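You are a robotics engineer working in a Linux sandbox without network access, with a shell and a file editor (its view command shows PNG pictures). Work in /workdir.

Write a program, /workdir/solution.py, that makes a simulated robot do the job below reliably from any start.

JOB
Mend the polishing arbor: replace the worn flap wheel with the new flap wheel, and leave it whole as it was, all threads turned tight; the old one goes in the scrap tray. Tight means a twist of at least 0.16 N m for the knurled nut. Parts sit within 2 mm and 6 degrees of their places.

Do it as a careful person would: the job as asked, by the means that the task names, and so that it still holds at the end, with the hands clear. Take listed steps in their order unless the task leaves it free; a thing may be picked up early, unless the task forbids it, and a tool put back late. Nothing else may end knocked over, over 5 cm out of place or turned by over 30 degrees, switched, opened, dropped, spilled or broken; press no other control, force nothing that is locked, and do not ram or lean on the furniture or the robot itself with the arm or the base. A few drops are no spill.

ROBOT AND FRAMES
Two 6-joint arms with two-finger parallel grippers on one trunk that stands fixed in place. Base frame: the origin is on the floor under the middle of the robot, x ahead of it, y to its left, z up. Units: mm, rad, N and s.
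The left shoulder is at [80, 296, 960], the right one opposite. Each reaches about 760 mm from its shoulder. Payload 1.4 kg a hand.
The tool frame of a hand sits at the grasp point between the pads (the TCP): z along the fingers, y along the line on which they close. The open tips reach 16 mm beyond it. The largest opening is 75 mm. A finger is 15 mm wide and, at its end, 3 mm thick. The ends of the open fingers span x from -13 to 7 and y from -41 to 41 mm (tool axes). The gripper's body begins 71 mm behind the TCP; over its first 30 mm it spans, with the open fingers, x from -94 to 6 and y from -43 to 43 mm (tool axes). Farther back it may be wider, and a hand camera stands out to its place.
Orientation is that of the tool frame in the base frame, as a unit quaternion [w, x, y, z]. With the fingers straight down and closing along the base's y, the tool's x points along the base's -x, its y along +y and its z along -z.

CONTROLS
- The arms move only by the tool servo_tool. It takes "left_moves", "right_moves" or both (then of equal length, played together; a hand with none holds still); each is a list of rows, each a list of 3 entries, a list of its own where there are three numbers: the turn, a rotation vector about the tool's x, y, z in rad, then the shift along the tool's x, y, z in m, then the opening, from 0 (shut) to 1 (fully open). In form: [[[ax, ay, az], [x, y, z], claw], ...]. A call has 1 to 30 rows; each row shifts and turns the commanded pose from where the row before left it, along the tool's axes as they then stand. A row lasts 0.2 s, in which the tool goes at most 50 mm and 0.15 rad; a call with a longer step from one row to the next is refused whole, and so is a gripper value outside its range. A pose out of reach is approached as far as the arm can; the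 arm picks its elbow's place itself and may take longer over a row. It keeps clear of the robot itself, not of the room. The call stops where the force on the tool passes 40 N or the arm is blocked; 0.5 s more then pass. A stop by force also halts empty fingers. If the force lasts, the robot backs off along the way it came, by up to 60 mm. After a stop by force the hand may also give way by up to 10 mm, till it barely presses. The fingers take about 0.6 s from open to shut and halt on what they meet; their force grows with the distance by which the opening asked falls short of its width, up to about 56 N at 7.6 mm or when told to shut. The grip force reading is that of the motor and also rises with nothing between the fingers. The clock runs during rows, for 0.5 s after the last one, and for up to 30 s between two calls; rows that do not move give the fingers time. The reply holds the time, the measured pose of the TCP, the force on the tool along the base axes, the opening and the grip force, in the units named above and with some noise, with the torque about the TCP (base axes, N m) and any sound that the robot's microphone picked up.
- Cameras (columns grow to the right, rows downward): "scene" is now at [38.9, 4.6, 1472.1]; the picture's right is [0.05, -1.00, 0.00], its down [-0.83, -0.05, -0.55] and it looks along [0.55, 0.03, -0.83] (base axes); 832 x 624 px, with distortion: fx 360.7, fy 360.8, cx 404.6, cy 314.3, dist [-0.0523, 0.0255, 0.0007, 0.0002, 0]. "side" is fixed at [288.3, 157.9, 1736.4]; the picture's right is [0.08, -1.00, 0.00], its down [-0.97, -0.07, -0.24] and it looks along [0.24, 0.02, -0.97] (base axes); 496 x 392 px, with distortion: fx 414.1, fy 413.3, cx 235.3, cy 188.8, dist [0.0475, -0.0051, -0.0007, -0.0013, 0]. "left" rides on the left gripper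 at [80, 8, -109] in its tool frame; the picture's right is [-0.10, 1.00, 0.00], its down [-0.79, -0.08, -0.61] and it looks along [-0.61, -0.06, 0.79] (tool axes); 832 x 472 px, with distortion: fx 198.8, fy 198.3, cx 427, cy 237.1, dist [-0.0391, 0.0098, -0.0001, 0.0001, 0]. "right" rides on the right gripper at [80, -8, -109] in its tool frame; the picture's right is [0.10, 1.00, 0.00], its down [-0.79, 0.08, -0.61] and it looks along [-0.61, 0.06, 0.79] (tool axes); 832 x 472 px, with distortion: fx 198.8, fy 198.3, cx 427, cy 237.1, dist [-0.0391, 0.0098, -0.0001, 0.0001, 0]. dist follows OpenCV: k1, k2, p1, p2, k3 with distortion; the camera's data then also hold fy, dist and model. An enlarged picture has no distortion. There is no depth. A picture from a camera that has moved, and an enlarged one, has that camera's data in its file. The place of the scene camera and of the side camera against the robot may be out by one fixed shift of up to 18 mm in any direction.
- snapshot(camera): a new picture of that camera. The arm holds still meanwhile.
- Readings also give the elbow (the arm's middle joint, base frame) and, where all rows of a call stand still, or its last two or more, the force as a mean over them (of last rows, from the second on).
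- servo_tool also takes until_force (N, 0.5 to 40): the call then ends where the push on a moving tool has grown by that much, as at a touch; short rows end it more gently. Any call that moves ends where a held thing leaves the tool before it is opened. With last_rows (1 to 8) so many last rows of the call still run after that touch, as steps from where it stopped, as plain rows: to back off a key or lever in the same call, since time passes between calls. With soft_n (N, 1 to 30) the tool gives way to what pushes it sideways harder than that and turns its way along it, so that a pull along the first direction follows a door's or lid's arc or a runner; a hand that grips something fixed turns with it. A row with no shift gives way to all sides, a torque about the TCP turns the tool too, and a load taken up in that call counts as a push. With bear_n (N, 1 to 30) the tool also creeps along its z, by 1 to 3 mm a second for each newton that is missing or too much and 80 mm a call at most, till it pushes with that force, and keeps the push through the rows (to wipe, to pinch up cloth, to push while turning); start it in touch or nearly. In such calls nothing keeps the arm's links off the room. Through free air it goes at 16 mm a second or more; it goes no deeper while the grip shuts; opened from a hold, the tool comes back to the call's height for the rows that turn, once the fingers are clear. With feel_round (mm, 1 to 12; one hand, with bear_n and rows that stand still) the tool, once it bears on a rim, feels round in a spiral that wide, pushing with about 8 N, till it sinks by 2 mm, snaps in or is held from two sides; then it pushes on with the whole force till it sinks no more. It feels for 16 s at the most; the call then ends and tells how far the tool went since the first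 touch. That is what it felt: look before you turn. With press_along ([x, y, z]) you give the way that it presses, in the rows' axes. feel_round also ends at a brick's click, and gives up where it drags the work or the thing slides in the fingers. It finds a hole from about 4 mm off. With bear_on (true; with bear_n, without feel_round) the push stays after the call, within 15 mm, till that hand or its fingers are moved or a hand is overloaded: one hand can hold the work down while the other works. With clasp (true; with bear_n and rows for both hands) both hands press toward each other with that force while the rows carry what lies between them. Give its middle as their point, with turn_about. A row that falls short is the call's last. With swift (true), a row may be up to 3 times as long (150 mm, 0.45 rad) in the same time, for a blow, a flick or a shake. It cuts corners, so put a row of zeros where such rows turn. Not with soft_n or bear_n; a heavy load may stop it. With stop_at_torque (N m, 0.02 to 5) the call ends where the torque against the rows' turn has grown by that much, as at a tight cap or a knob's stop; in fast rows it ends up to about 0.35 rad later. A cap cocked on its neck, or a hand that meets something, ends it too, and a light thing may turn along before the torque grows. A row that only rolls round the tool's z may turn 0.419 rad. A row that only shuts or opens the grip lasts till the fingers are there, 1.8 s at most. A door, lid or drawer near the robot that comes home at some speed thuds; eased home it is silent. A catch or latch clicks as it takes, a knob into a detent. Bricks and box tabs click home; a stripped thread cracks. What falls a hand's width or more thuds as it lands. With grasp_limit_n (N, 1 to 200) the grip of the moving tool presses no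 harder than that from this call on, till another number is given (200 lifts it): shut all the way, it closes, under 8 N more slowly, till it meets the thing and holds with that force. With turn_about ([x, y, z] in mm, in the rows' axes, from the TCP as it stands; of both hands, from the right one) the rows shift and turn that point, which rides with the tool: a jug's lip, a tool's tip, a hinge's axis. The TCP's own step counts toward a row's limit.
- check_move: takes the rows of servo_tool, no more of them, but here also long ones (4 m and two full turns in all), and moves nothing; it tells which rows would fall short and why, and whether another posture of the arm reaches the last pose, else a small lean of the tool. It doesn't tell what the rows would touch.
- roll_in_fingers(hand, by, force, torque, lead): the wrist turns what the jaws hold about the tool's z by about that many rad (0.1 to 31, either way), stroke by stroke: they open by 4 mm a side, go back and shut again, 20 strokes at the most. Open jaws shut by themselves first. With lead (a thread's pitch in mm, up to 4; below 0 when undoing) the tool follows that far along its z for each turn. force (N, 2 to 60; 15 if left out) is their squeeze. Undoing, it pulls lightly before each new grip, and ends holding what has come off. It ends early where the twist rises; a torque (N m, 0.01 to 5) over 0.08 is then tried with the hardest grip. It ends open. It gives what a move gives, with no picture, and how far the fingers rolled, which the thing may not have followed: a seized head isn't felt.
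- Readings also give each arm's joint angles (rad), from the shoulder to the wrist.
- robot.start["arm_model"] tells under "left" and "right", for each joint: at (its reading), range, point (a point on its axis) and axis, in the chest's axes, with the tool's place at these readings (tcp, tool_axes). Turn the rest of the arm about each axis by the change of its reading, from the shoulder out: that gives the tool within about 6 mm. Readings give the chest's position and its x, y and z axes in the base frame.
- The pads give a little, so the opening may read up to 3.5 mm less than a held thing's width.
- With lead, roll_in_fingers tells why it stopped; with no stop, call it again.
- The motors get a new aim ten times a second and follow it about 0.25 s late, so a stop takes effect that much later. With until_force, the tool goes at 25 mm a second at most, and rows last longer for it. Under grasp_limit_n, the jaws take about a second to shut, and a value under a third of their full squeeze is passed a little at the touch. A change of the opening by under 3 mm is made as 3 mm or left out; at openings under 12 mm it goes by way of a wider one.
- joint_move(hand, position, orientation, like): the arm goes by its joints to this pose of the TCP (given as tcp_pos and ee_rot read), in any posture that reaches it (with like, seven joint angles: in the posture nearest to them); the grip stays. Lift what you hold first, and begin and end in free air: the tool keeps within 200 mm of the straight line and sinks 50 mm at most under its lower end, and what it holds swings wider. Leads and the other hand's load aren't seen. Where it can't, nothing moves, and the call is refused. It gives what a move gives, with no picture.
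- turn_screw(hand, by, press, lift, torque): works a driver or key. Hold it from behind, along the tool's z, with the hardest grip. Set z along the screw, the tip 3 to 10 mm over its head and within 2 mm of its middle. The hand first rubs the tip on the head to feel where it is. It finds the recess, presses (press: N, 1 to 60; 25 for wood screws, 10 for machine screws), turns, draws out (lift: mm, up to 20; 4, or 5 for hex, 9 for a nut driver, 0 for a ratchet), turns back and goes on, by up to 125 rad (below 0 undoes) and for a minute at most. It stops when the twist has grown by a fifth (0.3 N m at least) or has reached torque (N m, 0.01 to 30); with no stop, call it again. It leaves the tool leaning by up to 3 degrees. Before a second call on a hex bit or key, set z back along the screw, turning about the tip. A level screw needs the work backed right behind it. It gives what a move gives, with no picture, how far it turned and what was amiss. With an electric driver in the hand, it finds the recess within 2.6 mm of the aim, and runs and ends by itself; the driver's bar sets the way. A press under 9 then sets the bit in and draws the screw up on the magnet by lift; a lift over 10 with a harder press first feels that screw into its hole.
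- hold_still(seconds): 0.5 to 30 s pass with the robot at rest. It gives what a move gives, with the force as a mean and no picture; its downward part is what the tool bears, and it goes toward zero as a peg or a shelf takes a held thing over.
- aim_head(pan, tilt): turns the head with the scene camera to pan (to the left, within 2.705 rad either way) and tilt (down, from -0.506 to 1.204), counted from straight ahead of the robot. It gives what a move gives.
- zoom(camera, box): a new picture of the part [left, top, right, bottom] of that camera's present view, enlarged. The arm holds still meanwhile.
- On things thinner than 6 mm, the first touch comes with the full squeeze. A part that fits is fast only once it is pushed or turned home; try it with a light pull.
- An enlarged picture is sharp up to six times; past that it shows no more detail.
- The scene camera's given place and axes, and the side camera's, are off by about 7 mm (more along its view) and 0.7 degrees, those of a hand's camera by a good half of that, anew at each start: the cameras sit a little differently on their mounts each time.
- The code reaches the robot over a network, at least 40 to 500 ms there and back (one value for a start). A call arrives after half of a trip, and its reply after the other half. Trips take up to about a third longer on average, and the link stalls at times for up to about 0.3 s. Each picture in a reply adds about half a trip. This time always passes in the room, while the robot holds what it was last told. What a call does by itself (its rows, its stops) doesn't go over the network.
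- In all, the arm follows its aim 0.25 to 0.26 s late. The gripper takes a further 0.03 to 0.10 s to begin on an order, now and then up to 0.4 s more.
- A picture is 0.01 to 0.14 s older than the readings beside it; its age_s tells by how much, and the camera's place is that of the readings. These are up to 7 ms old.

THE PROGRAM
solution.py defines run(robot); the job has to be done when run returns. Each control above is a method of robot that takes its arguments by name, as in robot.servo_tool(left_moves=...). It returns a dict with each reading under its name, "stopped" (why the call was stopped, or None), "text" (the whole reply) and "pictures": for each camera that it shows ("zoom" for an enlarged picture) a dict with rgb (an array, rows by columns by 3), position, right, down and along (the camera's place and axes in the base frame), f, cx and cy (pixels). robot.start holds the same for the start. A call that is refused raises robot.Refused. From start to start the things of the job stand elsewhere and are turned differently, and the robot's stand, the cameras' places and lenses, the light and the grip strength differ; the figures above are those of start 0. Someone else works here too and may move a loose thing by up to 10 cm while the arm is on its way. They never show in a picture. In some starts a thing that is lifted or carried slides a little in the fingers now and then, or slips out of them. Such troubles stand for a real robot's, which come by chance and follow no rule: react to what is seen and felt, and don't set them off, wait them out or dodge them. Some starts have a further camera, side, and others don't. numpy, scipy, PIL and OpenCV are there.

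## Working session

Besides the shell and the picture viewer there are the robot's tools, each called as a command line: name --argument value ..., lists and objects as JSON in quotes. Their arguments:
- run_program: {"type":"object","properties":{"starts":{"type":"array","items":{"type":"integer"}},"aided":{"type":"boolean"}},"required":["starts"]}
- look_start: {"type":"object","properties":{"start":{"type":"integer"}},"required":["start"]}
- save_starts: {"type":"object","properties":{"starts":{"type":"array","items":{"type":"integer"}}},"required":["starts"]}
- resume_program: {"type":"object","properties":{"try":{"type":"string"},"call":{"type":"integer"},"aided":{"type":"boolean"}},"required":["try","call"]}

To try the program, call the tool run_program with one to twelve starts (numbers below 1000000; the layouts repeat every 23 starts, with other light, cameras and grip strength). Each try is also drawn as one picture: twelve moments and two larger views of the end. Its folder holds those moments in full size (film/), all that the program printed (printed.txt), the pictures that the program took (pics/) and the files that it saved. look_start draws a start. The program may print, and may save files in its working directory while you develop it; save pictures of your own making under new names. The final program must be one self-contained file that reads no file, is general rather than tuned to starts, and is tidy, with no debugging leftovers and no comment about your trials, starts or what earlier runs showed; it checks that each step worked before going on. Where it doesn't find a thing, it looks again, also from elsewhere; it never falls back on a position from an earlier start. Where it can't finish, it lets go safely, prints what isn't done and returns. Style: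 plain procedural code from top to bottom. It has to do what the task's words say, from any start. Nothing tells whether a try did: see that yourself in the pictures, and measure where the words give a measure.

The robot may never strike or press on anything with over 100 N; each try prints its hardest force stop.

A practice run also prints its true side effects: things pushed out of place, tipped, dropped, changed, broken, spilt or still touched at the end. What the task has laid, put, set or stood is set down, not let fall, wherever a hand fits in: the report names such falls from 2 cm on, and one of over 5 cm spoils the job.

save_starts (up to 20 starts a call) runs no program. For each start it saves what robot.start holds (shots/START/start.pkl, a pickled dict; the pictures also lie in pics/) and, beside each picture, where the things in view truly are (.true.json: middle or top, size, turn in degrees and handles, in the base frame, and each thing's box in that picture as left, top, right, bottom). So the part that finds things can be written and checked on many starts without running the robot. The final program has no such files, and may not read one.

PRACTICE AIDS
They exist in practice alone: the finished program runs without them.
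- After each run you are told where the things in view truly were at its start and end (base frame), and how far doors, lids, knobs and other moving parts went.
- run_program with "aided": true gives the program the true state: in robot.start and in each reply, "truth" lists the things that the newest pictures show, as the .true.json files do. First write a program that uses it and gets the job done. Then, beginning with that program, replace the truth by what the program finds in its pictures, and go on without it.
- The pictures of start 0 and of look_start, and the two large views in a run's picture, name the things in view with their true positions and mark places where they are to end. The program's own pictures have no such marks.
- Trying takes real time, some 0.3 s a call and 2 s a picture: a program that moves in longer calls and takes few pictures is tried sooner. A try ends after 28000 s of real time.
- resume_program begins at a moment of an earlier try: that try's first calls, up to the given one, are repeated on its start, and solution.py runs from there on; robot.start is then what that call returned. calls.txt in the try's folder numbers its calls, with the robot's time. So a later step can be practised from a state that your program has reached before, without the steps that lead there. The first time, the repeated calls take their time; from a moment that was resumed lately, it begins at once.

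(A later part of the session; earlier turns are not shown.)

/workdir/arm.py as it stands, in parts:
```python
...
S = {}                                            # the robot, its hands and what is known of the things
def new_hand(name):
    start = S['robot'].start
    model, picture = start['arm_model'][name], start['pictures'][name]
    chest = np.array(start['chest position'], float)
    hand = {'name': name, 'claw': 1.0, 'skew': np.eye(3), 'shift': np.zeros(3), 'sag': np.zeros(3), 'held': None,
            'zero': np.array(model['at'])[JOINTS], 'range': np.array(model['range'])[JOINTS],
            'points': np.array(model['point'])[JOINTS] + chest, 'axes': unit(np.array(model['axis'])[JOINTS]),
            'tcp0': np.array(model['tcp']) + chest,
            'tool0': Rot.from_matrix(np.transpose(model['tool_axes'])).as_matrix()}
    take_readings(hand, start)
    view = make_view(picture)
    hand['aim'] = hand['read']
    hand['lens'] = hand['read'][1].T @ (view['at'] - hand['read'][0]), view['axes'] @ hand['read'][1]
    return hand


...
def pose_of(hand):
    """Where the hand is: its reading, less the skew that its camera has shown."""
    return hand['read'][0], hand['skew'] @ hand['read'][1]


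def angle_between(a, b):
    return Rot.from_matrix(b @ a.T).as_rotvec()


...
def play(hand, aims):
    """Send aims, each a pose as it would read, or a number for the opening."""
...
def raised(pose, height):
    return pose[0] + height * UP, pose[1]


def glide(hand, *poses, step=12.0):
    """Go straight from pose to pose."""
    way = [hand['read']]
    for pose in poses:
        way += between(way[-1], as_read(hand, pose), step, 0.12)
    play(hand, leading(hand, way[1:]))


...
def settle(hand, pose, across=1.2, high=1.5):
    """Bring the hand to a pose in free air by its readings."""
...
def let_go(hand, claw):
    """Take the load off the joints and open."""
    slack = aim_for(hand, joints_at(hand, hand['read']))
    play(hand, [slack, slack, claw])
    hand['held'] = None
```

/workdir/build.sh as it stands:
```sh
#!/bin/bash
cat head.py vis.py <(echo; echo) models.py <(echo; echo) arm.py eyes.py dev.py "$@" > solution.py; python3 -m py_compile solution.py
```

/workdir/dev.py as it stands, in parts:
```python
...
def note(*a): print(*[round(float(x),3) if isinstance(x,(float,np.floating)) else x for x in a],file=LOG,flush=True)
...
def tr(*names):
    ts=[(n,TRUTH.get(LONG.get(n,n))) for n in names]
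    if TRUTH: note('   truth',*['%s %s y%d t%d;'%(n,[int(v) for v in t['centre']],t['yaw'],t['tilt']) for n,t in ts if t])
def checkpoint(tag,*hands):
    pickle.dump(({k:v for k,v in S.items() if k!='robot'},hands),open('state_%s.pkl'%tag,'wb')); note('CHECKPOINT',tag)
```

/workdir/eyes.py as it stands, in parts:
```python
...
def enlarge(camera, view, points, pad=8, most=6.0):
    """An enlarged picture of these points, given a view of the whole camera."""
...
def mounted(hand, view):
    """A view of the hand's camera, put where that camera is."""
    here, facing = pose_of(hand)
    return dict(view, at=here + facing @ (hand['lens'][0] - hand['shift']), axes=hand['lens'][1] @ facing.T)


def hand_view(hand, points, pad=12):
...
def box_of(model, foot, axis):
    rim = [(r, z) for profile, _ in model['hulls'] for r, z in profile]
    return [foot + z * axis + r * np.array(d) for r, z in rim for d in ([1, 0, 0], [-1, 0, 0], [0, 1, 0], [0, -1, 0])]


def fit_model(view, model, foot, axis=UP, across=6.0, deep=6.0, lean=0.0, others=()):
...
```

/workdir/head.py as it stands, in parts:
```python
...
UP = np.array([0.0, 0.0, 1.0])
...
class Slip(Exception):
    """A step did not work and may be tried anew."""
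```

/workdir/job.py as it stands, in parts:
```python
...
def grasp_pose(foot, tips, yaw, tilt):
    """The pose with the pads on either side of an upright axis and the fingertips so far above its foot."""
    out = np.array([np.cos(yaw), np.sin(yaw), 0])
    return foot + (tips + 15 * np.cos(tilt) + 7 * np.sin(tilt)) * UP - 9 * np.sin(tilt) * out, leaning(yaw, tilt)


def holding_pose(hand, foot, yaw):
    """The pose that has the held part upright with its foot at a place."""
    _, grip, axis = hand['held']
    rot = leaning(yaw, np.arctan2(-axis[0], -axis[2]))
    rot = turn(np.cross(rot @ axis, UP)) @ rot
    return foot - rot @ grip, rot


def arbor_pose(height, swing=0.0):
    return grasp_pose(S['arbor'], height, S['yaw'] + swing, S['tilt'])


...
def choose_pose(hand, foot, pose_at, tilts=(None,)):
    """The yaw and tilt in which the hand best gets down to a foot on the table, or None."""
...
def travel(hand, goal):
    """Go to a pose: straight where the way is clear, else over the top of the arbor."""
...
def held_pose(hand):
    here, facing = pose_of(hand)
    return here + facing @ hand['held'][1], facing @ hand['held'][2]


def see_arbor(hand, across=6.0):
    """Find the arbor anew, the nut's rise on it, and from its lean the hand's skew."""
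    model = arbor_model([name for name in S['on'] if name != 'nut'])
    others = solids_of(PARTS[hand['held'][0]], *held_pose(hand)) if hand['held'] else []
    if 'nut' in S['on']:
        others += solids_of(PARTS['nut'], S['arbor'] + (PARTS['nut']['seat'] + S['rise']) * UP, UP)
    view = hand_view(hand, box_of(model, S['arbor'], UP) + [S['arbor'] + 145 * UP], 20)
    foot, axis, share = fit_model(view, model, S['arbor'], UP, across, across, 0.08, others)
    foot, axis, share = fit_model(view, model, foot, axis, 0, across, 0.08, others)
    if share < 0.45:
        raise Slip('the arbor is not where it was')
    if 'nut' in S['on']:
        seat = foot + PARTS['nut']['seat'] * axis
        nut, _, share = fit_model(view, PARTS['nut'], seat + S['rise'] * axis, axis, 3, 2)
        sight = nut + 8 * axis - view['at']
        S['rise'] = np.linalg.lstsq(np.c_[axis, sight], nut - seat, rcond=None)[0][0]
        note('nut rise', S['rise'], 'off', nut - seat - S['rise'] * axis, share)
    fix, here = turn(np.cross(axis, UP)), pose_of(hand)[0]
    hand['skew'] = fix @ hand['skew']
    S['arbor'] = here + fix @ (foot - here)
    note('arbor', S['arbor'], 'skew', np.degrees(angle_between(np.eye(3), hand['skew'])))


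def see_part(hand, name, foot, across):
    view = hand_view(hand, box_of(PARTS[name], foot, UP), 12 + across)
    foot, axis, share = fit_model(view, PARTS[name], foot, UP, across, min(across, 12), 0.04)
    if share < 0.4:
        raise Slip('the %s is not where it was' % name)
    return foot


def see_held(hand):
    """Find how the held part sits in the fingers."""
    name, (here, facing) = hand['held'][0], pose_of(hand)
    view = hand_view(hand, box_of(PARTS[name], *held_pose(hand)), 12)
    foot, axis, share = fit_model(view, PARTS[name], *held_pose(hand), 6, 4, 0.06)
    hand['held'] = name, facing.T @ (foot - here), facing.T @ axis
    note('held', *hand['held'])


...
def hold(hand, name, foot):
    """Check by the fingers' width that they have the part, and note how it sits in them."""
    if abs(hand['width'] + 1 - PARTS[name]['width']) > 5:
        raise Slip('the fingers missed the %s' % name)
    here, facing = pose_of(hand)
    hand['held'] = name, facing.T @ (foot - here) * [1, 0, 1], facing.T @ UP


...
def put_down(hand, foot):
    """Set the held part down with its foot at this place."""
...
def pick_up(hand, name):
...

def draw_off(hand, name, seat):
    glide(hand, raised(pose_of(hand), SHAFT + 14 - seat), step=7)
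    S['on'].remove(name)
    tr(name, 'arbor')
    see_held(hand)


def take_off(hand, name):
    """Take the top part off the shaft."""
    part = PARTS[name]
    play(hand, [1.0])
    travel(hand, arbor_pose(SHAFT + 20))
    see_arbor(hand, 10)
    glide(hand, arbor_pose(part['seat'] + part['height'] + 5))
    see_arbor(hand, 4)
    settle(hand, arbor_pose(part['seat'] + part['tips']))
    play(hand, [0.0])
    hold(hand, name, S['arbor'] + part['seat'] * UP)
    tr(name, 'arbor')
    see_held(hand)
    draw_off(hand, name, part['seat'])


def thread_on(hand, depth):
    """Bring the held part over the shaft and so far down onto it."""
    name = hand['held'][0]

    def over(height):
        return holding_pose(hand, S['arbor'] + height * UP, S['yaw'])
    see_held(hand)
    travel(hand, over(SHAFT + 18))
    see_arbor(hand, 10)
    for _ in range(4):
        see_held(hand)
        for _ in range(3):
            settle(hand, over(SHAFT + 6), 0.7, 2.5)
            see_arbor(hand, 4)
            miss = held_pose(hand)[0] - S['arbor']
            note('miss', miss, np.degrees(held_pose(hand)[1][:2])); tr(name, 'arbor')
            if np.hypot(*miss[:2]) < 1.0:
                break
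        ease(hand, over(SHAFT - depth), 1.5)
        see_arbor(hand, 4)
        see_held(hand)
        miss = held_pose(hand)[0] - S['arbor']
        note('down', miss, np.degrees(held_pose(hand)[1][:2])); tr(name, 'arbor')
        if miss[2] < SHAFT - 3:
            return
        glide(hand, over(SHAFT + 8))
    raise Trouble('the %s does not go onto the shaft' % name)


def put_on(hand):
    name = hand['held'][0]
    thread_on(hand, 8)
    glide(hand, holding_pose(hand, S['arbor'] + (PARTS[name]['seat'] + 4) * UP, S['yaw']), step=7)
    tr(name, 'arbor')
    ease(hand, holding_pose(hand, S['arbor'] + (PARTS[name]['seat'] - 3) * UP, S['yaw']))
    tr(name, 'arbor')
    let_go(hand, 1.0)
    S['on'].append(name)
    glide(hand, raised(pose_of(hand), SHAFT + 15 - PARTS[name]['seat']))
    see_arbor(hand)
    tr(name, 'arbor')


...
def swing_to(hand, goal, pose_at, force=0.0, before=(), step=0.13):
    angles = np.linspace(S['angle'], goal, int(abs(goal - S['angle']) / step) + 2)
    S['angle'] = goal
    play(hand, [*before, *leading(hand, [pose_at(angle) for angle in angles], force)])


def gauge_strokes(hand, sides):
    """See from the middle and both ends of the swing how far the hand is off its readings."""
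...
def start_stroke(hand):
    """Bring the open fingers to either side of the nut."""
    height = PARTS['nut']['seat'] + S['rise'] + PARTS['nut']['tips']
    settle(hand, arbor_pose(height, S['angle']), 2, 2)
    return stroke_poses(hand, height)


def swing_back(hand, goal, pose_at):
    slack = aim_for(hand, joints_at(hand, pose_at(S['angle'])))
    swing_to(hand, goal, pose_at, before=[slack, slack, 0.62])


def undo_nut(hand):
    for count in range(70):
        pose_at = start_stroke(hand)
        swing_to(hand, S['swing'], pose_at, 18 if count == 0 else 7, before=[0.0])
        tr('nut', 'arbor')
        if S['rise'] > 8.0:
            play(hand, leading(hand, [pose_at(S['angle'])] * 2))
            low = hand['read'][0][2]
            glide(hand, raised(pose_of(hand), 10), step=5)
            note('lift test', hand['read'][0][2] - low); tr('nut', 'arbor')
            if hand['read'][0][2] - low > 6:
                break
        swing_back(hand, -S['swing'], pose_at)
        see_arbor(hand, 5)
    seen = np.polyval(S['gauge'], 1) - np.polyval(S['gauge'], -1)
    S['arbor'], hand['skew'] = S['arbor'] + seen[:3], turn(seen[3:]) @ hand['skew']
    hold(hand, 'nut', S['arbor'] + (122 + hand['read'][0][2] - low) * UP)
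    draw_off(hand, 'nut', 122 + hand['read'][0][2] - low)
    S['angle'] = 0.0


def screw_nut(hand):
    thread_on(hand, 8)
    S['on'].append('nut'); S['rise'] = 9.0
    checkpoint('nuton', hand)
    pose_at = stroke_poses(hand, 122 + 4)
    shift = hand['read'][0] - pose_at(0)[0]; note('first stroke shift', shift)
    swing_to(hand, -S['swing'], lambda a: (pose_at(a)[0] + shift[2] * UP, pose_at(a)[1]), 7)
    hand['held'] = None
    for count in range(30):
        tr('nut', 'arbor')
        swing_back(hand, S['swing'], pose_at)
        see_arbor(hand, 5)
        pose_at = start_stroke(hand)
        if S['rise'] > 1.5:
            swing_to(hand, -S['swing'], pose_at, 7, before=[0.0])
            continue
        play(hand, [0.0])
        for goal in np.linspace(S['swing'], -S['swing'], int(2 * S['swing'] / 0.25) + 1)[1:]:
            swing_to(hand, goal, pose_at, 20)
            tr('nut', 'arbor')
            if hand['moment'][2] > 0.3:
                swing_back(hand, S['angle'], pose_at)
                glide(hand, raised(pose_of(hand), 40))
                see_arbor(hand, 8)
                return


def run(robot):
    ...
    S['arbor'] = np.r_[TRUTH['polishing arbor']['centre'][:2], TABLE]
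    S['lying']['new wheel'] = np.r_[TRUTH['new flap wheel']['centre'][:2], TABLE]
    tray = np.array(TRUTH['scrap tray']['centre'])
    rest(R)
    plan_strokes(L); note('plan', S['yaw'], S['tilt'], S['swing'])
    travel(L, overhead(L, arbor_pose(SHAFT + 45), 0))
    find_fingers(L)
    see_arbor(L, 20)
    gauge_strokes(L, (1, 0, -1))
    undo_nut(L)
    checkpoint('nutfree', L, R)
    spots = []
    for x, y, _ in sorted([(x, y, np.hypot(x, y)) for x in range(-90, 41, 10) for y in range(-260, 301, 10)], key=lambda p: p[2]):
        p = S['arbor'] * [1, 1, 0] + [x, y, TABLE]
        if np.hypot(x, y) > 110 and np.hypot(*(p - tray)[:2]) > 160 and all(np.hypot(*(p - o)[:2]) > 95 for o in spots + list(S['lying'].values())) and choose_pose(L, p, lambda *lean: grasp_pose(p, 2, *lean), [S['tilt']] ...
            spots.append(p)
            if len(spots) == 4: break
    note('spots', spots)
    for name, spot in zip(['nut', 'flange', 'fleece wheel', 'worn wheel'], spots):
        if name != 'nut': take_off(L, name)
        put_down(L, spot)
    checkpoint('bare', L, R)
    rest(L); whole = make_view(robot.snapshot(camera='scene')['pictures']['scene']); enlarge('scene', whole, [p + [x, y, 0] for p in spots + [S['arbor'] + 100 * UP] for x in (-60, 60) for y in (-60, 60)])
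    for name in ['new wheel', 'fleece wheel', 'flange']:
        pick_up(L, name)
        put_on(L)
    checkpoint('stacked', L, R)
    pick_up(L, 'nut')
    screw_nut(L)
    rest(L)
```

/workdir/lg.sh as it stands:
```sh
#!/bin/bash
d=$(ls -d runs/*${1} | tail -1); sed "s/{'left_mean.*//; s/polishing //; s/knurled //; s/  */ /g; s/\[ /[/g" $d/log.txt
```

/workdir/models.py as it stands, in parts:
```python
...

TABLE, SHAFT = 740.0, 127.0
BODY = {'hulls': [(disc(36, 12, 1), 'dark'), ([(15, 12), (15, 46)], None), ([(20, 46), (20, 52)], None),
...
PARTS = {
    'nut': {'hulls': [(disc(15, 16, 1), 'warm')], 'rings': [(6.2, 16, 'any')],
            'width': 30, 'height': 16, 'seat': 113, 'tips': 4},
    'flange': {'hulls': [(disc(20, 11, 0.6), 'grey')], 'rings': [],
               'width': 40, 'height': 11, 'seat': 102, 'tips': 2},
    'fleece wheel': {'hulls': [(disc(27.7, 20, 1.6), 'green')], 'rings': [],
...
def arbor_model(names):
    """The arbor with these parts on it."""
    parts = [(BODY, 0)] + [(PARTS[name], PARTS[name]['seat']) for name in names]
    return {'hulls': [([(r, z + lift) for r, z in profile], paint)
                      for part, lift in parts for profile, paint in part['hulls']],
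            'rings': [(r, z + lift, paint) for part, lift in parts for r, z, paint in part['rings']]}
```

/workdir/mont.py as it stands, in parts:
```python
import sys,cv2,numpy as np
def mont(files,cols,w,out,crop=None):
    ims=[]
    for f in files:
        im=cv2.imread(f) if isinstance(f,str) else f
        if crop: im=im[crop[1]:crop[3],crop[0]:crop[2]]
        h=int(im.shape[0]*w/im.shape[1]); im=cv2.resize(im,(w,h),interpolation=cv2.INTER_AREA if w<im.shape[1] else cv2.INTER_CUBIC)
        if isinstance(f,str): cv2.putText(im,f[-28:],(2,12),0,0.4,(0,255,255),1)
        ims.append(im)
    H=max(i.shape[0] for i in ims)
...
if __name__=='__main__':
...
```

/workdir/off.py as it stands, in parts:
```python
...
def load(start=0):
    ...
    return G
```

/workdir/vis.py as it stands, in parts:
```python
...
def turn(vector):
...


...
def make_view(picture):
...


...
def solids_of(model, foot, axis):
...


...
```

```bash
cd /workdir; cat eyes.py dev.py; cat vf.py off.py
```

```text
# ---------------------------------------------------------------- looking

# The outline of an open finger near its tip, as the hand's camera sees it (tool frame).
FINGER = np.array([[-14.5, 37.5, 2], [-3.9, 37.5, 14], [6.6, 37.5, 13.9], [6.9, 40.3, 13.4], [6.9, 44.9, -12.9]])


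def enlarge(camera, view, points, pad=8, most=6.0):
    """An enlarged picture of these points, given a view of the whole camera."""
    height, width = view['rgb'].shape[:2]
    pixels = project(view, np.array(points, float))
    lo, hi = pixels.min(0) - pad, pixels.max(0) + pad
    half = np.array([width, height]) / 2 * np.clip(max((hi - lo) / [width, height]), 1 / most, 1.0)
    middle = np.clip((lo + hi) / 2, half, [width, height] - half)
    box = np.rint(np.r_[middle - half, middle + half]).astype(int).tolist()
    return make_view(S['robot'].zoom(camera=camera, box=box)['pictures']['zoom'])


def mounted(hand, view):
    """A view of the hand's camera, put where that camera is."""
    here, facing = pose_of(hand)
    return dict(view, at=here + facing @ (hand['lens'][0] - hand['shift']), axes=hand['lens'][1] @ facing.T)


def hand_view(hand, points, pad=12):
    whole = mounted(hand, make_view(S['robot'].start['pictures'][hand['name']]))
    view = mounted(hand, enlarge(hand['name'], whole, points, pad))
    here, facing = pose_of(hand)
    view['covered'] = np.zeros(view['rgb'].shape[:2], np.uint8)
    for side in (1, -1):
        corners = np.vstack([FINGER, [[-45, 37.5, -20], [-70, 37.5, -60], [6, 60, -60], [6, 37.5, -60]]])
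        corners = (corners - [0, 37.5 - hand['width'] / 2, 0]) * [1, side, 1]
        pixels = np.rint(project(view, here + corners @ facing.T)).astype(np.int32)
        cv2.fillConvexPoly(view['covered'], cv2.convexHull(pixels), 1)
    view['covered'] = cv2.dilate(view['covered'], np.ones((int(view['f'] / 50),) * 2, np.uint8))
    return view


def find_fingers(hand):
    """Learn how the hand's camera sits from where it shows the open fingertips."""
    here, facing = pose_of(hand)
    rows = []
    for a, b, count, out in zip(FINGER, FINGER[1:], (8, 8, 4, 16), ([0, -1, 0], [0, -1, 0], [0, 0, 1], [0, 1, 0])):
        points = a + np.outer((np.arange(count) + 0.5) / count, b - a)
        rows.append(np.stack([points, points + 0.1 * unit(b - a), points + 0.1 * np.array(out)], 1))
    rows = np.concatenate(rows) - [0, 37.5 - hand['width'] / 2, 0]
    rows = here + np.concatenate([rows, rows * [1, -1, 1]]) @ facing.T
    paints = np.tile(np.float32(PAINTS['dark']), (len(rows), 1))
    view = hand_view(hand, rows[:, 0], 25)
    del view['covered']
    shift, _, share = fit(view, lambda foot, axis: (rows + foot, paints), np.zeros(3), UP, 14, 18)
    note('fingers', hand['name'], facing.T @ shift, share)
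    if share > 0.7:
        hand['shift'] = hand['shift'] + facing.T @ shift
    return share > 0.7


def box_of(model, foot, axis):
    rim = [(r, z) for profile, _ in model['hulls'] for r, z in profile]
    return [foot + z * axis + r * np.array(d) for r, z in rim for d in ([1, 0, 0], [-1, 0, 0], [0, 1, 0], [0, -1, 0])]


def fit_model(view, model, foot, axis=UP, across=6.0, deep=6.0, lean=0.0, others=()):
    def shape(foot, axis):
        return outline(model, foot, axis, view, others)
    found = fit(view, shape, foot, axis, across, deep, lean)
    keep(view, model, (foot, axis, across, deep, lean, others), found)
    return found


import pickle
np.set_printoptions(precision=2,suppress=True,linewidth=200)
LOG=open('log.txt','w'); KEPT=[]; TRUTH={}
LONG={'nut':'knurled nut','arbor':'polishing arbor','flange':'arbor flange','worn wheel':'worn flap wheel','new wheel':'new flap wheel','tray':'scrap tray'}
def note(*a): print(*[round(float(x),3) if isinstance(x,(float,np.floating)) else x for x in a],file=LOG,flush=True)
def trace(hand,reply):
    TRUTH.update({t['name']:t for t in reply.get('truth',[]) if 'centre' in t})
    extra={k:v for k,v in reply.items() if k not in S['robot'].start and 'joints allow' not in k and 'mean' not in k}
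    note('   .',reply['t'],hand['name'][0],hand['read'][0],'lag',np.round(hand['read'][0]-hand['aim'][0],1),np.degrees(angle_between(hand['aim'][1],hand['read'][1])).round(1),'w',hand['width'],'F',hand['force'],'M',hand['moment'],reply['stopped'] or '',extra or '')
def keep(view,model,args,found):
    v=dict(view); v['rgb']=cv2.imencode('.jpg',view['rgb'].round().astype(np.uint8),[cv2.IMWRITE_JPEG_QUALITY,96,cv2.IMWRITE_JPEG_SAMPLING_FACTOR,cv2.IMWRITE_JPEG_SAMPLING_FACTOR_444])[1]
    if 'covered' in v: v['covered']=cv2.imencode('.png',v['covered'])[1]
    pickle.dump((v,model,args,found),open('fits.pkl','ab'))
    note('   fit#%d'%len(KEPT),np.array(args[0],float),'->',found[0],np.degrees(found[1][:2]),found[2]); KEPT.append(1)
def tr(*names):
    ts=[(n,TRUTH.get(LONG.get(n,n))) for n in names]
    if TRUTH: note('   truth',*['%s %s y%d t%d;'%(n,[int(v) for v in t['centre']],t['yaw'],t['tilt']) for n,t in ts if t])
def checkpoint(tag,*hands):
    pickle.dump(({k:v for k,v in S.items() if k!='robot'},hands),open('state_%s.pkl'%tag,'wb')); note('CHECKPOINT',tag)


# python3 vf.py run cols size n n n  (n: fit number; append r for raw)
import sys
from dbg import *
exec(open('head.py').read());exec(open('vis.py').read())
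def fits(run):
    out=[];f=open(glob.glob('runs/*%s/fits.pkl'%run)[-1],'rb')
    while True:
        try: out.append(pickle.load(f))
        except EOFError: return out
def dec(v):
    v=dict(v); v['rgb']=cv2.imdecode(v['rgb'],1).astype(np.float32)
    if 'covered' in v: v['covered']=cv2.imdecode(v['covered'],0)
    return v
if __name__=='__main__':
    F=fits(sys.argv[1]); ims=[]
    for a in sys.argv[4:]:
        v,model,args,found=F[int(a.rstrip('r'))]; v=dec(v)
        rows,p=outline(model,found[0],found[1],v,args[-1])[:2]
        if a.endswith('r'): v['covered']=v.get('covered',0)*0; im=overlay(dict(globals(),edge_offsets=lambda *x:(np.zeros(len(rows)),np.zeros(len(rows)),0,np.ones(len(rows),bool))),v,rows[[i for k in (0,1) for i in (project(v,rows[:,0])[:,k].argmin(),project(v,rows[:,0])[:,k].argmax())]*1+[0]*(len(rows)-4)],p,3)
        else: im=overlay(globals(),v,rows,p,3)
        cv2.putText(im,a,(5,30),0,1,(0,255,255),2); ims.append(im)
    tile(ims,int(sys.argv[2]),'v/a.png',int(sys.argv[3]))
# offline harness: G = globals of solution without robot
import pickle,numpy as np,types,os
def load(start=0):
    src=open('solution.py').read().replace("open('log.txt','w')","open(os.devnull,'w')").replace("open('fits.pkl','ab')","open(os.devnull,'wb')")
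    G={'os':os}; exec(compile(src,'solution.py','exec'),G)
    G['S']['robot']=types.SimpleNamespace(start=pickle.load(open('shots/%d/start.pkl'%start,'rb')))
    return G
```

```bash
cd /workdir; ls runs | tail; for s in 6 5; do echo == $s; ./lg.sh 016_start$s | tail -42 | cut -c1-210; done
```

```text
013_start9
014_start0
014_start13
014_start5
015_start0
015_start5
016_start0
016_start5
016_start6
016_start9
== 6
arbor [520.36 37.71 739.54] skew [1.88 -0.51 -0.04]
 left [0.4 -1.29 -0.93] [-0.23 -0.39 -0.5 ] sag [-2.89 1.41 -4.3 ]
 . 184.9 l [511.1 36.2 874.7] lag [14.3 -0.8 31.8] [-1.9 -5.6 0.4] w 28.8 F [-7.3 8.3 6.5] M [-0.33 -0.12 -0.07] 
 truth nut [517, 34, 868] y161 t0; arbor [517, 34, 804] y-77 t0;
 . 189.9 l [519.3 45.1 881.2] lag [-5. 1.6 0.3] [0.1 0. 0.2] w 46.8 F [-8.9 2.1 -0.7] M [0.07 -0.04 0.06] 
 fit#51 [520.36 37.71 739.54] -> [520.31 38.24 739.88] [0.02 -0.11] 0.762
 fit#52 [520.31 38.24 739.88] -> [520.31 38.25 739.89] [0.02 -0.11] 0.762
 fit#53 [520.35 38.02 860.43] -> [520.6 40.11 861.5 ] [0.02 -0.11] 0.648
nut rise 7.925 off [0.26 2.09 0.69] 0.648
arbor [520.35 37.98 739.9 ] skew [1.78 -0.52 -0.04]
 left [1.09 -1.32 -0.39] [0.03 -0.42 -0.14] sag [-2.89 1.41 -4.3 ]
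 . 195.0 l [510.9 36.1 874.8] lag [14. -1.1 31.2] [-2.1 -5.3 0.7] w 28.8 F [-5.9 6.5 4.5] M [-0.3 -0.2 -0.07] 
 truth nut [517, 34, 869] y-78 t0; arbor [517, 34, 804] y-76 t0;
 . 200.0 l [520. 45.2 881.6] lag [-4.3 1.5 -0. ] [0.3 0. 0.5] w 46.8 F [-2.9 0.3 -1.2] M [0.05 -0.03 0.1 ] 
 fit#54 [520.35 37.98 739.9 ] -> [520.47 37.88 740.04] [0.05 -0. ] 0.73
 fit#55 [520.47 37.88 740.04] -> [520.47 37.88 740.04] [0.05 -0. ] 0.73
 fit#56 [520.58 37.88 860.96] -> [520.76 38.7 861.67] [0.05 -0. ] 0.673
nut rise 8.363 off [0.17 0.82 0.27] 0.673
arbor [520.6 37.88 740.04] skew [1.78 -0.58 -0.03]
 left [0.65 -1.52 -0.22] [-0.19 -0.4 -0.47] sag [-2.89 1.41 -4.3 ]
 . 205.2 l [510.9 36.1 875.6] lag [13.7 -1. 31.4] [-2.1 -5.4 0.4] w 28.8 F [-4.5 4.3 5.4] M [-0.23 -0.21 -0.08] 
 truth nut [517, 34, 869] y41 t0; arbor [517, 34, 804] y-76 t0;
 . 206.1 l [511.8 35.8 877.1] lag [-4.3 4.3 0.9] [-0.5 0.7 0.4] w 28.8 F [-3.8 5.3 0.9] M [-0.17 -0.04 -0.03] 
 . 207.1 l [505.1 36.8 879. ] lag [-10.5 3.1 -17.6] [-0.2 2.7 -0. ] w 28.8 F [-9.8 8.3 -5.7] M [-0.04 -0.18 -0.02] 
lift test 1.9
 truth nut [509, 34, 870] y41 t1; arbor [508, 34, 804] y-75 t1;
 . 212.2 l [519. 44.8 882.2] lag [-5.6 1.2 -0. ] [0.2 0. -0. ] w 46.8 F [-1.4 0.3 -1.2] M [0.06 -0.02 0.08] 
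 fit#57 [520.6 37.88 740.04] -> [509.05 29.89 742.78] [0.74 6.62] 0.523
 fit#58 [509.05 29.89 742.78] -> [509.01 29.88 742.87] [0.77 6.67] 0.521
 fit#59 [510.64 44.02 863.4 ] -> [511.09 43.69 865.05] [0.77 6.67] 0.427
nut rise 10.171 off [0.42 -0.53 -0.15] 0.427
arbor [510.89 46.18 741.96] skew [8.45 -1.35 -0.06]
 left [-8.07 7.18 2.92] [-6.79 0.3 0.04] sag [-2.89 1.41 -4.3 ]
 . 215.7 l [508.5 53. 882.9] lag [-5.3 2.4 -6.5] [0.5 0.8 -0. ] w 46.8 F [-1.6 0.4 -0.7] M [0.04 0.01 0.01] 
 left [2.43 -1.02 2.22] [-0.47 -0.8 -0.09] sag [-4.59 2.13 -5.85]
 . 218.5 l [512.1 51.7 887. ] lag [-3.4 1.8 -4. ] [0. 0.2 0.1] w 46.8 F [-1.2 0.1 -1.1] M [-0.02 -0.03 0.01] 
 left [-1.17 0.28 -1.88] [-0.03 -0.21 -0.09] sag [-3.77 1.93 -4.53]
 . 223.1 l [500.3 38.1 882.4] lag [13.7 -9.6 33.3] [-3.6 -6. -0.2] w 28.3 F [-6.5 4.3 6.5] M [-0.23 -0.28 -0.08] 
 truth nut [508, 34, 870] y155 t1; arbor [507, 34, 804] y-75 t1;
 . 224.1 l [501. 38. 883.6] lag [-4.9 -8. 9.9] [-1.9 -0.5 -0.9] w 28.3 F [-6.2 3.3 2.1] M [-0.21 -0.12 -0.03] 
 . 225.4 l [499.4 31.7 900.2] lag [-7. -3.2 -8.1] [-0.4 0.9 -0.5] w 0.0 F [0.5 -0.9 0.5] M [0.02 0.03 -0.04] stopped in row 2 (left hand): the held thing left the tool; the commanded pose is now the measured on
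 . 226.2 l [499.2 31.3 900.2] lag [-0.2 -0.4 0. ] [0.1 -0.1 -0.1] w 0.0 F [-0.5 -0.3 0.2] M [-0.02 -0.01 -0.04] 
== 5
 . 201.5 l [360.2 129. 883.8] lag [12.7 -3.8 15.7] [-2.7 -2.9 0. ] w 28.9 F [0. 0.9 6.7] M [-0.33 -0.13 -0.07] 
 truth nut [367, 136, 870] y94 t1; arbor [366, 136, 804] y-30 t1;
 . 202.6 l [360.1 129.6 884.8] lag [-0. 1.5 -2.2] [-0.8 1.5 -0.2] w 28.9 F [2.8 -1.6 -0.6] M [-0.26 0.11 -0.03] 
 . 203.7 l [354.5 132.4 886.3] lag [-7.5 6.3 -17.8] [0.7 2.8 0.1] w 28.9 F [-2.6 2.4 -9. ] M [-0.05 -0.18 0.01] 
lift test 1.5
 truth nut [359, 138, 870] y94 t2; arbor [357, 138, 805] y-29 t2;
 . 208.8 l [365.5 139.6 883.7] lag [-3.3 0.8 -0.1] [-0.7 0.7 0.1] w 46.8 F [-4.7 0.5 -0.8] M [-0.03 -0.01 0.05] 
 fit#57 [367.74 136.67 741.7 ] -> [358.58 130.15 736.59] [-0.72 1.63] 0.367
 fit#58 [358.58 130.15 736.59] -> [357.5 139.18 741.37] [-0.37 -0.15] 0.78
 fit#59 [356.72 138.85 862.62] -> [357.11 140.17 863.96] [-0.37 -0.15] 0.938
nut rise 8.753 off [0.4 1.32 0.84] 0.938
arbor [356.58 138.8 741.42] skew [0.78 0.56 0. ]
 left [-9.03 3.03 0.03] [0.86 -1.57 -0.04] sag [0.38 2. -1.78]
 . 212.5 l [357.4 143.8 884.5] lag [1.3 3.2 -1. ] [-0.3 0.6 0.1] w 46.8 F [-1.9 0.3 -1.6] M [0. -0.02 0.03] 
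 left [-0.93 -1.17 -0.77] [0.33 -0.6 -0.08] sag [1.03 2.82 -1.24]
 . 217.2 l [348.7 131.2 884.3] lag [12.9 -3. 15.8] [-2.5 -3. -0.1] w 28.9 F [-3. 3.9 5.9] M [-0.23 -0.24 -0.07] 
 truth nut [356, 139, 870] y-147 t0; arbor [356, 139, 804] y-29 t0;
 . 218.3 l [349. 131.4 885.6] lag [0.8 1.8 -0.4] [-0.5 1.2 -0.2] w 28.9 F [3.1 -1.1 1.7] M [0.03 0.31 0.01] 
 . 219.4 l [343. 133.7 887.5] lag [-7.2 6.7 -16.7] [0.9 2.9 -0.1] w 28.9 F [-4.2 3.2 -8.9] M [-0.07 -0.19 -0.01] 
lift test 1.9
 truth nut [348, 140, 871] y-148 t2; arbor [346, 140, 805] y-30 t2;
 . 224.6 l [353.9 140.6 883.8] lag [-3.1 0.6 0.2] [-0.6 0.9 0. ] w 46.8 F [-5.6 -0.3 -0.7] M [0.02 -0.08 0.06] 
 fit#60 [356.58 138.8 741.42] -> [345. 140.06 741.31] [-0.08 -0.06] 0.771
 fit#61 [345. 140.06 741.31] -> [345.01 140.09 741.41] [-0.08 -0.04] 0.771
 fit#62 [344.84 140. 863.17] -> [345.27 140.28 863.91] [-0.08 -0.04] 0.918
nut rise 9.286 off [0.43 0.28 0.21] 0.918
arbor [344.81 139.99 741.43] skew [0.74 0.64 0. ]
 left [-9.2 3.22 0.47] [0.72 -1.48 0.01] sag [1.03 2.82 -1.24]
 . 228.3 l [344.4 144.1 884.5] lag [0.7 3.1 -1. ] [-0.2 0.5 0.1] w 46.8 F [-1. 0.4 -0.8] M [-0.02 -0.03 -0.02] 
 left [0.3 -0.28 -0.23] [0.21 -0.52 -0.11] sag [0.82 3.02 -1.08]
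 . 233.2 l [338.2 133.9 884.4] lag [13.6 -1.3 14.7] [-2.3 -2.9 -0. ] w 28.9 F [-2.1 3. 6.4] M [-0.11 -0.09 -0.06] 
 truth nut [344, 141, 870] y-29 t0; arbor [344, 141, 804] y-30 t0;
 . 234.3 l [338.9 133.7 885.6] lag [2.1 3.1 -1.2] [-0.1 1. -0.3] w 28.9 F [4.7 -2. 0.9] M [0.01 0.09 -0.09] 
 . 235.4 l [338.6 134.5 895.9] lag [-1.7 5.4 -8. ] [0.6 1.3 0.1] w 28.9 F [-1.9 -0.2 -2.8] M [0.04 -0.09 0.01] 
lift test 10.3
 truth nut [343, 140, 880] y-29 t0; arbor [344, 141, 804] y-30 t0;
 . 236.5 l [338. 134.9 905.5] lag [-1.9 4.9 -7.5] [0.4 1.1 -0. ] w 28.9 F [-0.5 0. -2.4] M [-0.04 -0.05 0. ] 
 truth nut [342, 139, 890] y-29 t0; arbor [344, 141, 804] y-30 t0;
 fit#63 [340.77 136.66 883.3 ] -> [341.18 136.91 885.34] [0.09 0.17] 0.939
held nut [4.76 -0. 19.95] [-0.41 0. -0.91]
CHECKPOINT nutfree
spots [array([331.84, 245.76, 740. ]), array([341.84, 15.76, 740. ]), array([251.84, 55.76, 740. ]), array([251.84, 305.76, 740. ])]
```

```bash
cd /workdir; python3 - <<'E'
import json,glob
t=json.load(open(glob.glob('shots/0/pics/*scene.true.json')[0]))
for x in (t if isinstance(t,list) else t.get('things',t)): print({k:v for k,v in x.items() if k!='box'})
E
for s in 0 5 6 9; do ./lg.sh 016_start$s | grep -E "^nut rise" | awk '{printf "%.1f ",$3}'; echo; ./lg.sh 016_start$s | grep -E "truth" | head -2;  ./lg.sh 016_start$s | grep -E "fit#" | awk '{printf "%s ",$NF}' ; echo; done; cat dbg.py | head -40
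```

```text
{'name': 'polishing arbor', 'centre': [451.0, 165.0, 804.0], 'size': [72.0, 72.0, 127.0], 'yaw': -92.0, 'tilt': 0, 'foot_top_z': [740.0, 867.0]}
{'name': 'new flap wheel', 'centre': [591.0, 58.0, 755.0], 'size': [56.0, 56.0, 30.0], 'yaw': 146.0, 'tilt': 0, 'foot_top_z': [740.0, 770.0]}
{'name': 'fleece wheel', 'centre': [451.0, 165.0, 832.0], 'size': [56.0, 56.0, 20.0], 'yaw': -92.0, 'tilt': 0, 'foot_top_z': [822.0, 842.0]}
{'name': 'arbor flange', 'centre': [451.0, 165.0, 847.0], 'size': [40.0, 40.0, 11.0], 'yaw': -92.0, 'tilt': 0, 'foot_top_z': [842.0, 853.0]}
{'name': 'knurled nut', 'centre': [451.0, 165.0, 861.0], 'size': [30.0, 30.0, 16.0], 'yaw': -92.0, 'tilt': 0, 'foot_top_z': [853.0, 869.0]}
{'name': 'worn flap wheel', 'centre': [451.0, 165.0, 807.0], 'size': [56.0, 56.0, 30.0], 'yaw': -92.0, 'tilt': 0, 'foot_top_z': [792.0, 822.0]}
{'name': 'scrap tray', 'top': [535.0, -110.0, 744.0], 'size': [144.0, 124.0], 'yaw': -90.0}
{'name': 'scrap tray', 'centre': [535.0, -110.0, 757.0], 'size': [150.0, 130.0, 35.0], 'yaw': -90.0, 'tilt': 0, 'foot_top_z': [740.0, 775.0]}
{'name': 'small flap wheel', 'centre': [555.0, -260.0, 750.0], 'size': [50.0, 50.0, 20.0], 'yaw': -103.0, 'tilt': 0, 'foot_top_z': [740.0, 760.0]}
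1.0 0.8 0.8 0.8 1.3 1.9 2.3 2.7 3.7 4.2 4.7 5.2 5.6 6.1 6.5 7.0 7.5 7.9 8.4 
 truth nut [450, 167, 862] y29 t0; arbor [449, 167, 804] y-87 t0;
 truth nut [449, 167, 862] y149 t0; arbor [449, 167, 804] y-87 t0;
0.761 0.761 0.746 0.713 0.713 0.857 0.759 0.756 0.804 0.697 0.7 0.727 0.741 0.741 0.8 0.752 0.752 0.7 0.773 0.776 0.682 0.769 0.772 0.673 0.734 0.74 0.673 0.744 0.744 0.718 0.741 0.744 0.718 0.781 0.781 0.691 0.775 0.775 0.755 0.748 0.748 0.736 0.792 0.792 0.773 0.786 0.786 0.745 0.757 0.757 0.727 0.747 0.747 0.764 0.773 0.775 0.773 0.309 0.291 
1.2 0.8 0.8 0.9 1.3 1.7 2.7 3.2 3.6 4.1 4.5 4.9 5.5 5.9 6.4 6.9 7.4 7.7 8.3 8.8 9.3 
 truth nut [366, 137, 862] y87 t0; arbor [366, 137, 804] y-31 t0;
 truth nut [366, 137, 862] y-153 t0; arbor [366, 137, 804] y-31 t0;
0.716 0.716 0.732 0.751 0.751 0.821 0.73 0.73 0.821 0.762 0.762 0.723 0.782 0.782 0.764 0.785 0.785 0.864 0.774 0.772 0.764 0.795 0.795 0.736 0.772 0.772 0.755 0.769 0.769 0.8 0.786 0.786 0.804 0.788 0.788 0.818 0.793 0.793 0.818 0.767 0.767 0.809 0.786 0.789 0.782 0.788 0.79 0.755 0.777 0.78 0.745 0.785 0.785 0.891 0.778 0.776 0.918 0.367 0.78 0.938 0.771 0.771 0.918 0.939 
1.3 1.1 1.2 1.0 -1.4 2.1 2.7 3.1 3.6 4.1 4.6 4.8 5.3 5.8 6.3 6.9 7.5 7.9 8.4 10.2 
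 truth nut [517, 34, 862] y39 t0; arbor [517, 34, 804] y-77 t0;
 truth nut [517, 34, 862] y158 t0; arbor [517, 34, 804] y-77 t0;
0.678 0.653 0.8 0.77 0.783 0.873 0.711 0.719 0.818 0.751 0.751 0.618 0.712 0.712 0.591 0.738 0.743 0.664 0.714 0.714 0.611 0.707 0.709 0.546 0.712 0.712 0.536 0.73 0.73 0.564 0.732 0.727 0.536 0.772 0.772 0.556 0.763 0.763 0.611 0.759 0.759 0.565 0.758 0.758 0.593 0.755 0.757 0.657 0.753 0.75 0.519 0.762 0.762 0.648 0.73 0.73 0.673 0.523 0.521 0.427 
1.3 0.8 1.0 1.0 1.5 2.1 2.7 3.1 3.6 4.1 4.6 5.1 5.6 6.0 6.6 7.0 7.5 8.0 8.3 9.2 
 truth nut [524, 196, 862] y42 t0; arbor [524, 196, 804] y-77 t0;
 truth nut [524, 196, 862] y162 t0; arbor [524, 196, 804] y-77 t0;
0.745 0.745 0.737 0.702 0.702 0.848 0.735 0.735 0.696 0.691 0.691 0.732 0.735 0.743 0.818 0.739 0.739 0.718 0.72 0.72 0.727 0.711 0.711 0.786 0.746 0.746 0.705 0.73 0.733 0.732 0.734 0.731 0.911 0.749 0.746 0.75 0.728 0.731 0.786 0.731 0.731 0.821 0.728 0.726 0.866 0.739 0.739 0.929 0.713 0.713 0.902 0.739 0.739 0.938 0.37 0.729 0.901 0.712 0.715 0.919 0.06 0.071 
import numpy as np, cv2, pickle, json, glob
from scipy.spatial.transform import Rotation as Rot
np.set_printoptions(precision=2,suppress=True,linewidth=200)
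from mont import mont
def loadpic(f):
    p=json.load(open(f[:-4]+'.json')); p['rgb']=cv2.imread(f)[...,::-1]; return p
def overlay(G,view,rows,paints,k=2,pad=25,crop=True,gamma=0.8):
    im=(255*(view['rgb'][...,::-1]/255.)**gamma).astype(np.uint8)
    im=cv2.resize(im,None,fx=k,fy=k,interpolation=cv2.INTER_CUBIC)
    off,st,n,ok=G['edge_offsets'](view,rows,paints,1.5)
    px=G['project'](view,rows[:,0])
    for p,o,s,g in zip(px,off,st,ok):
        if g: cv2.circle(im,tuple(int(v) for v in np.rint(((p+.5)*k-.5)*16)),20,(255,255,0) if abs(o)<1.3 and s>.25 else (255,0,255),-1,cv2.LINE_AA,4)
    if crop and ok.any():
        a=np.maximum(px[ok].min(0)-pad,0)*k;b=(px[ok].max(0)+pad)*k
        im=im[int(a[1]):int(b[1]),int(a[0]):int(b[0])]
    return im
def tile(ims,cols,out,size=500):
    o=[]
    for im in ims:
        s=size/max(im.shape[:2]); im=cv2.resize(im,None,fx=s,fy=s,interpolation=cv2.INTER_AREA)
        o.append(np.pad(im,((0,size-im.shape[0]),(0,size-im.shape[1]),(0,0))))
    while len(o)%cols:o.append(o[0]*0)
    cv2.imwrite(out,np.vstack([np.hstack(o[i:i+cols]) for i in range(0,len(o),cols)]))
```

```bash
cd /workdir; python3 - <<'E'
import re
s=open('arm.py').read()
s=s.replace("""    hand['aim'] = hand['read']
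    hand['lens']""","""    hand['aim'], hand['whole'] = hand['read'], view
    hand['lens']""")
open('arm.py','w').write(s)
s=open('eyes.py').read()
s=s.replace("""    whole = mounted(hand, make_view(S['robot'].start['pictures'][hand['name']]))
    view = mounted(hand, enlarge(hand['name'], whole, points, pad))
""","""    view = mounted(hand, enlarge(hand['name'], mounted(hand, hand['whole']), points, pad))
""")
open('eyes.py','w').write(s)
s=open('job.py').read()
a=s.index('def see_arbor'); b=s.index('def see_part')
s=s[:a]+'''def locate(hand, model, foot, axis, across, lean, others=(), enough=0.6):
    """Look for a thing near a place, then more widely; gives its foot, its axis and the view."""
    best = (0.0,)
    for reach in (across, across + 18):
        view = hand_view(hand, box_of(model, foot, axis), 14 + 1.5 * reach)
        found, upright, _ = fit_model(view, model, foot, axis, reach, min(reach, 14), lean, others)
        found, upright, share = fit_model(view, model, found, upright, 0, 4, lean, others)
        best = max(best, (share, found, upright, view), key=lambda option: option[0])
        if share > enough:
            break
    if best[0] < 0.75 * enough:
        raise Slip('a thing is not where it was')
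    return best[1:]


def see_arbor(hand, across=6.0):
    """Find the arbor anew, the nut's rise on it, and from its lean the hand's skew."""
    model = arbor_model([name for name in S['on'] if name != 'nut'])
    others = solids_of(PARTS[hand['held'][0]], *held_pose(hand)) if hand['held'] else []
    if 'nut' in S['on']:
        others += solids_of(PARTS['nut'], S['arbor'] + (PARTS['nut']['seat'] + S['rise']) * UP, UP)
    foot, axis, view = locate(hand, model, S['arbor'], UP, across, 0.08, others)
    if 'nut' in S['on']:
        seat = foot + PARTS['nut']['seat'] * axis
        nut, _, share = fit_model(view, PARTS['nut'], seat + S['rise'] * axis, axis, 3, 2)
        sight = nut + 8 * axis - view['at']
        S['rise'] = np.linalg.lstsq(np.c_[axis, sight], nut - seat, rcond=None)[0][0]
        note('nut rise', S['rise'], 'off', nut - seat - S['rise'] * axis, share)
    fix, here = turn(np.cross(axis, UP)), pose_of(hand)[0]
    hand['skew'] = fix @ hand['skew']
    S['arbor'] = here + fix @ (foot - here)
    note('arbor', S['arbor'], 'skew', np.degrees(angle_between(np.eye(3), hand['skew'])))


'''+s[b:]
a=s.index('def see_part'); b=s.index('def see_held')
s=s[:a]+'''def see_part(hand, name, foot, across):
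    return locate(hand, PARTS[name], foot, UP, across, 0.04, enough=0.5)[0]


'''+s[b:]
a=s.index('def draw_off'); b=s.index('def thread_on')
s=s[:a]+'''def take_off(hand, name):
    """Take the top part off the shaft."""
    part = PARTS[name]
    seat = part['seat'] + THREAD * (name == 'nut')
    play(hand, [1.0])
    travel(hand, arbor_pose(SHAFT + 20))
    see_arbor(hand, 10)
    if seat + part['height'] < SHAFT - 10:
        glide(hand, arbor_pose(seat + part['height'] + 5))
        see_arbor(hand, 4)
    settle(hand, arbor_pose(seat + part['tips']))
    play(hand, [0.0])
    hold(hand, name, S['arbor'] + seat * UP)
    tr(name, 'arbor')
    see_held(hand)
    low = pose_of(hand)
    glide(hand, raised(low, 9), step=4)
    note('lifted', hand['read'][0] - low[0]); tr(name, 'arbor')
    if hand['read'][0][2] - low[0][2] < 4:
        let_go(hand, 1.0)
        raise Slip('the %s does not lift' % name)
    glide(hand, raised(low, SHAFT + 14 - seat), step=7)
    S['on'].remove(name)
    tr(name, 'arbor')
    see_held(hand)


'''+s[b:]
a=s.index('def undo_nut'); b=s.index('def screw_nut')
s=s[:a]+'''def undo_nut(hand):
    """Turn the nut till it has risen by the length of its thread, and a good turn more."""
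    spare = 0.0
    for count in range(70):
        pose_at = start_stroke(hand)
        swing_to(hand, S['swing'], pose_at, 18 if count == 0 else 7, before=[0.0])
        tr('nut', 'arbor')
        spare += 2 * S['swing'] * (S['rise'] - S['seated'] > THREAD - 1.6)
        swing_back(hand, 0.0 if spare > 7.5 else -S['swing'], pose_at)
        see_arbor(hand, 5)
        if spare > 7.5:
            return


'''+s[b:]
s=s.replace("S['on'].append('nut'); S['rise'] = 9.0","S['on'].append('nut'); S['rise'] = THREAD")
s=s.replace("if S['rise'] > 1.5:","if S['rise'] - S['seated'] > 1.0:")
s=s.replace("""    gauge_strokes(L, (1, 0, -1))
    undo_nut(L)
""","""    gauge_strokes(L, (1, 0, -1))
    S['seated'] = S['rise']
    undo_nut(L)
""")
a=s.index("    spots = []"); b=s.index("    checkpoint('bare'")
s=s[:a]+'''    for name in ['nut', 'flange', 'fleece wheel', 'worn wheel']:
        take_off(L, name)
        for x, y, _ in sorted([(x, y, np.hypot(x, y)) for x in range(-90, 41, 10) for y in range(-260, 301, 10)], key=lambda p: p[2]):
            p = S['arbor'] * [1, 1, 0] + [x, y, TABLE]
            if np.hypot(x, y) > 110 and np.hypot(*(p - tray)[:2]) > 160 and all(np.hypot(*(p - o)[:2]) > 95 for o in S['lying'].values()) and choose_pose(L, p, lambda yaw, _: holding_pose(L, p, yaw)) and choose_pose(L, p, lambda *lean: grasp_pose(p, 2, *lean), [S['tilt']]):
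                break
        put_down(L, p)
    spots = list(S['lying'].values())
'''+s[b:]
s=s.replace("""    pick_up(L, 'nut')
    screw_nut(L)""","""    pick_up(L, 'nut')
    screw_nut(L)
    checkpoint('tight', L, R)""")
s=s.replace("""    thread_on(hand, 8)
    S['on'].append('nut')""","""    thread_on(hand, 8)
    S['angle'] = 0.0
    S['on'].append('nut')""")
open('job.py','w').write(s)
s=open('models.py').read()
s=s.replace("TABLE, SHAFT = 740.0, 127.0","TABLE, SHAFT, THREAD = 740.0, 127.0, 9.0")
open('models.py','w').write(s)
s=open('dev.py').read()
s=s.replace("note('CHECKPOINT',tag)","note('CHECKPOINT',tag,'t',NOW[0])").replace("KEPT=[];","KEPT=[]; NOW=[0];").replace("    extra={k","    NOW[0]=reply['t']\n    extra={k")
open('dev.py','w').write(s)
E
./build.sh job.py
```

```text
(no output)
```

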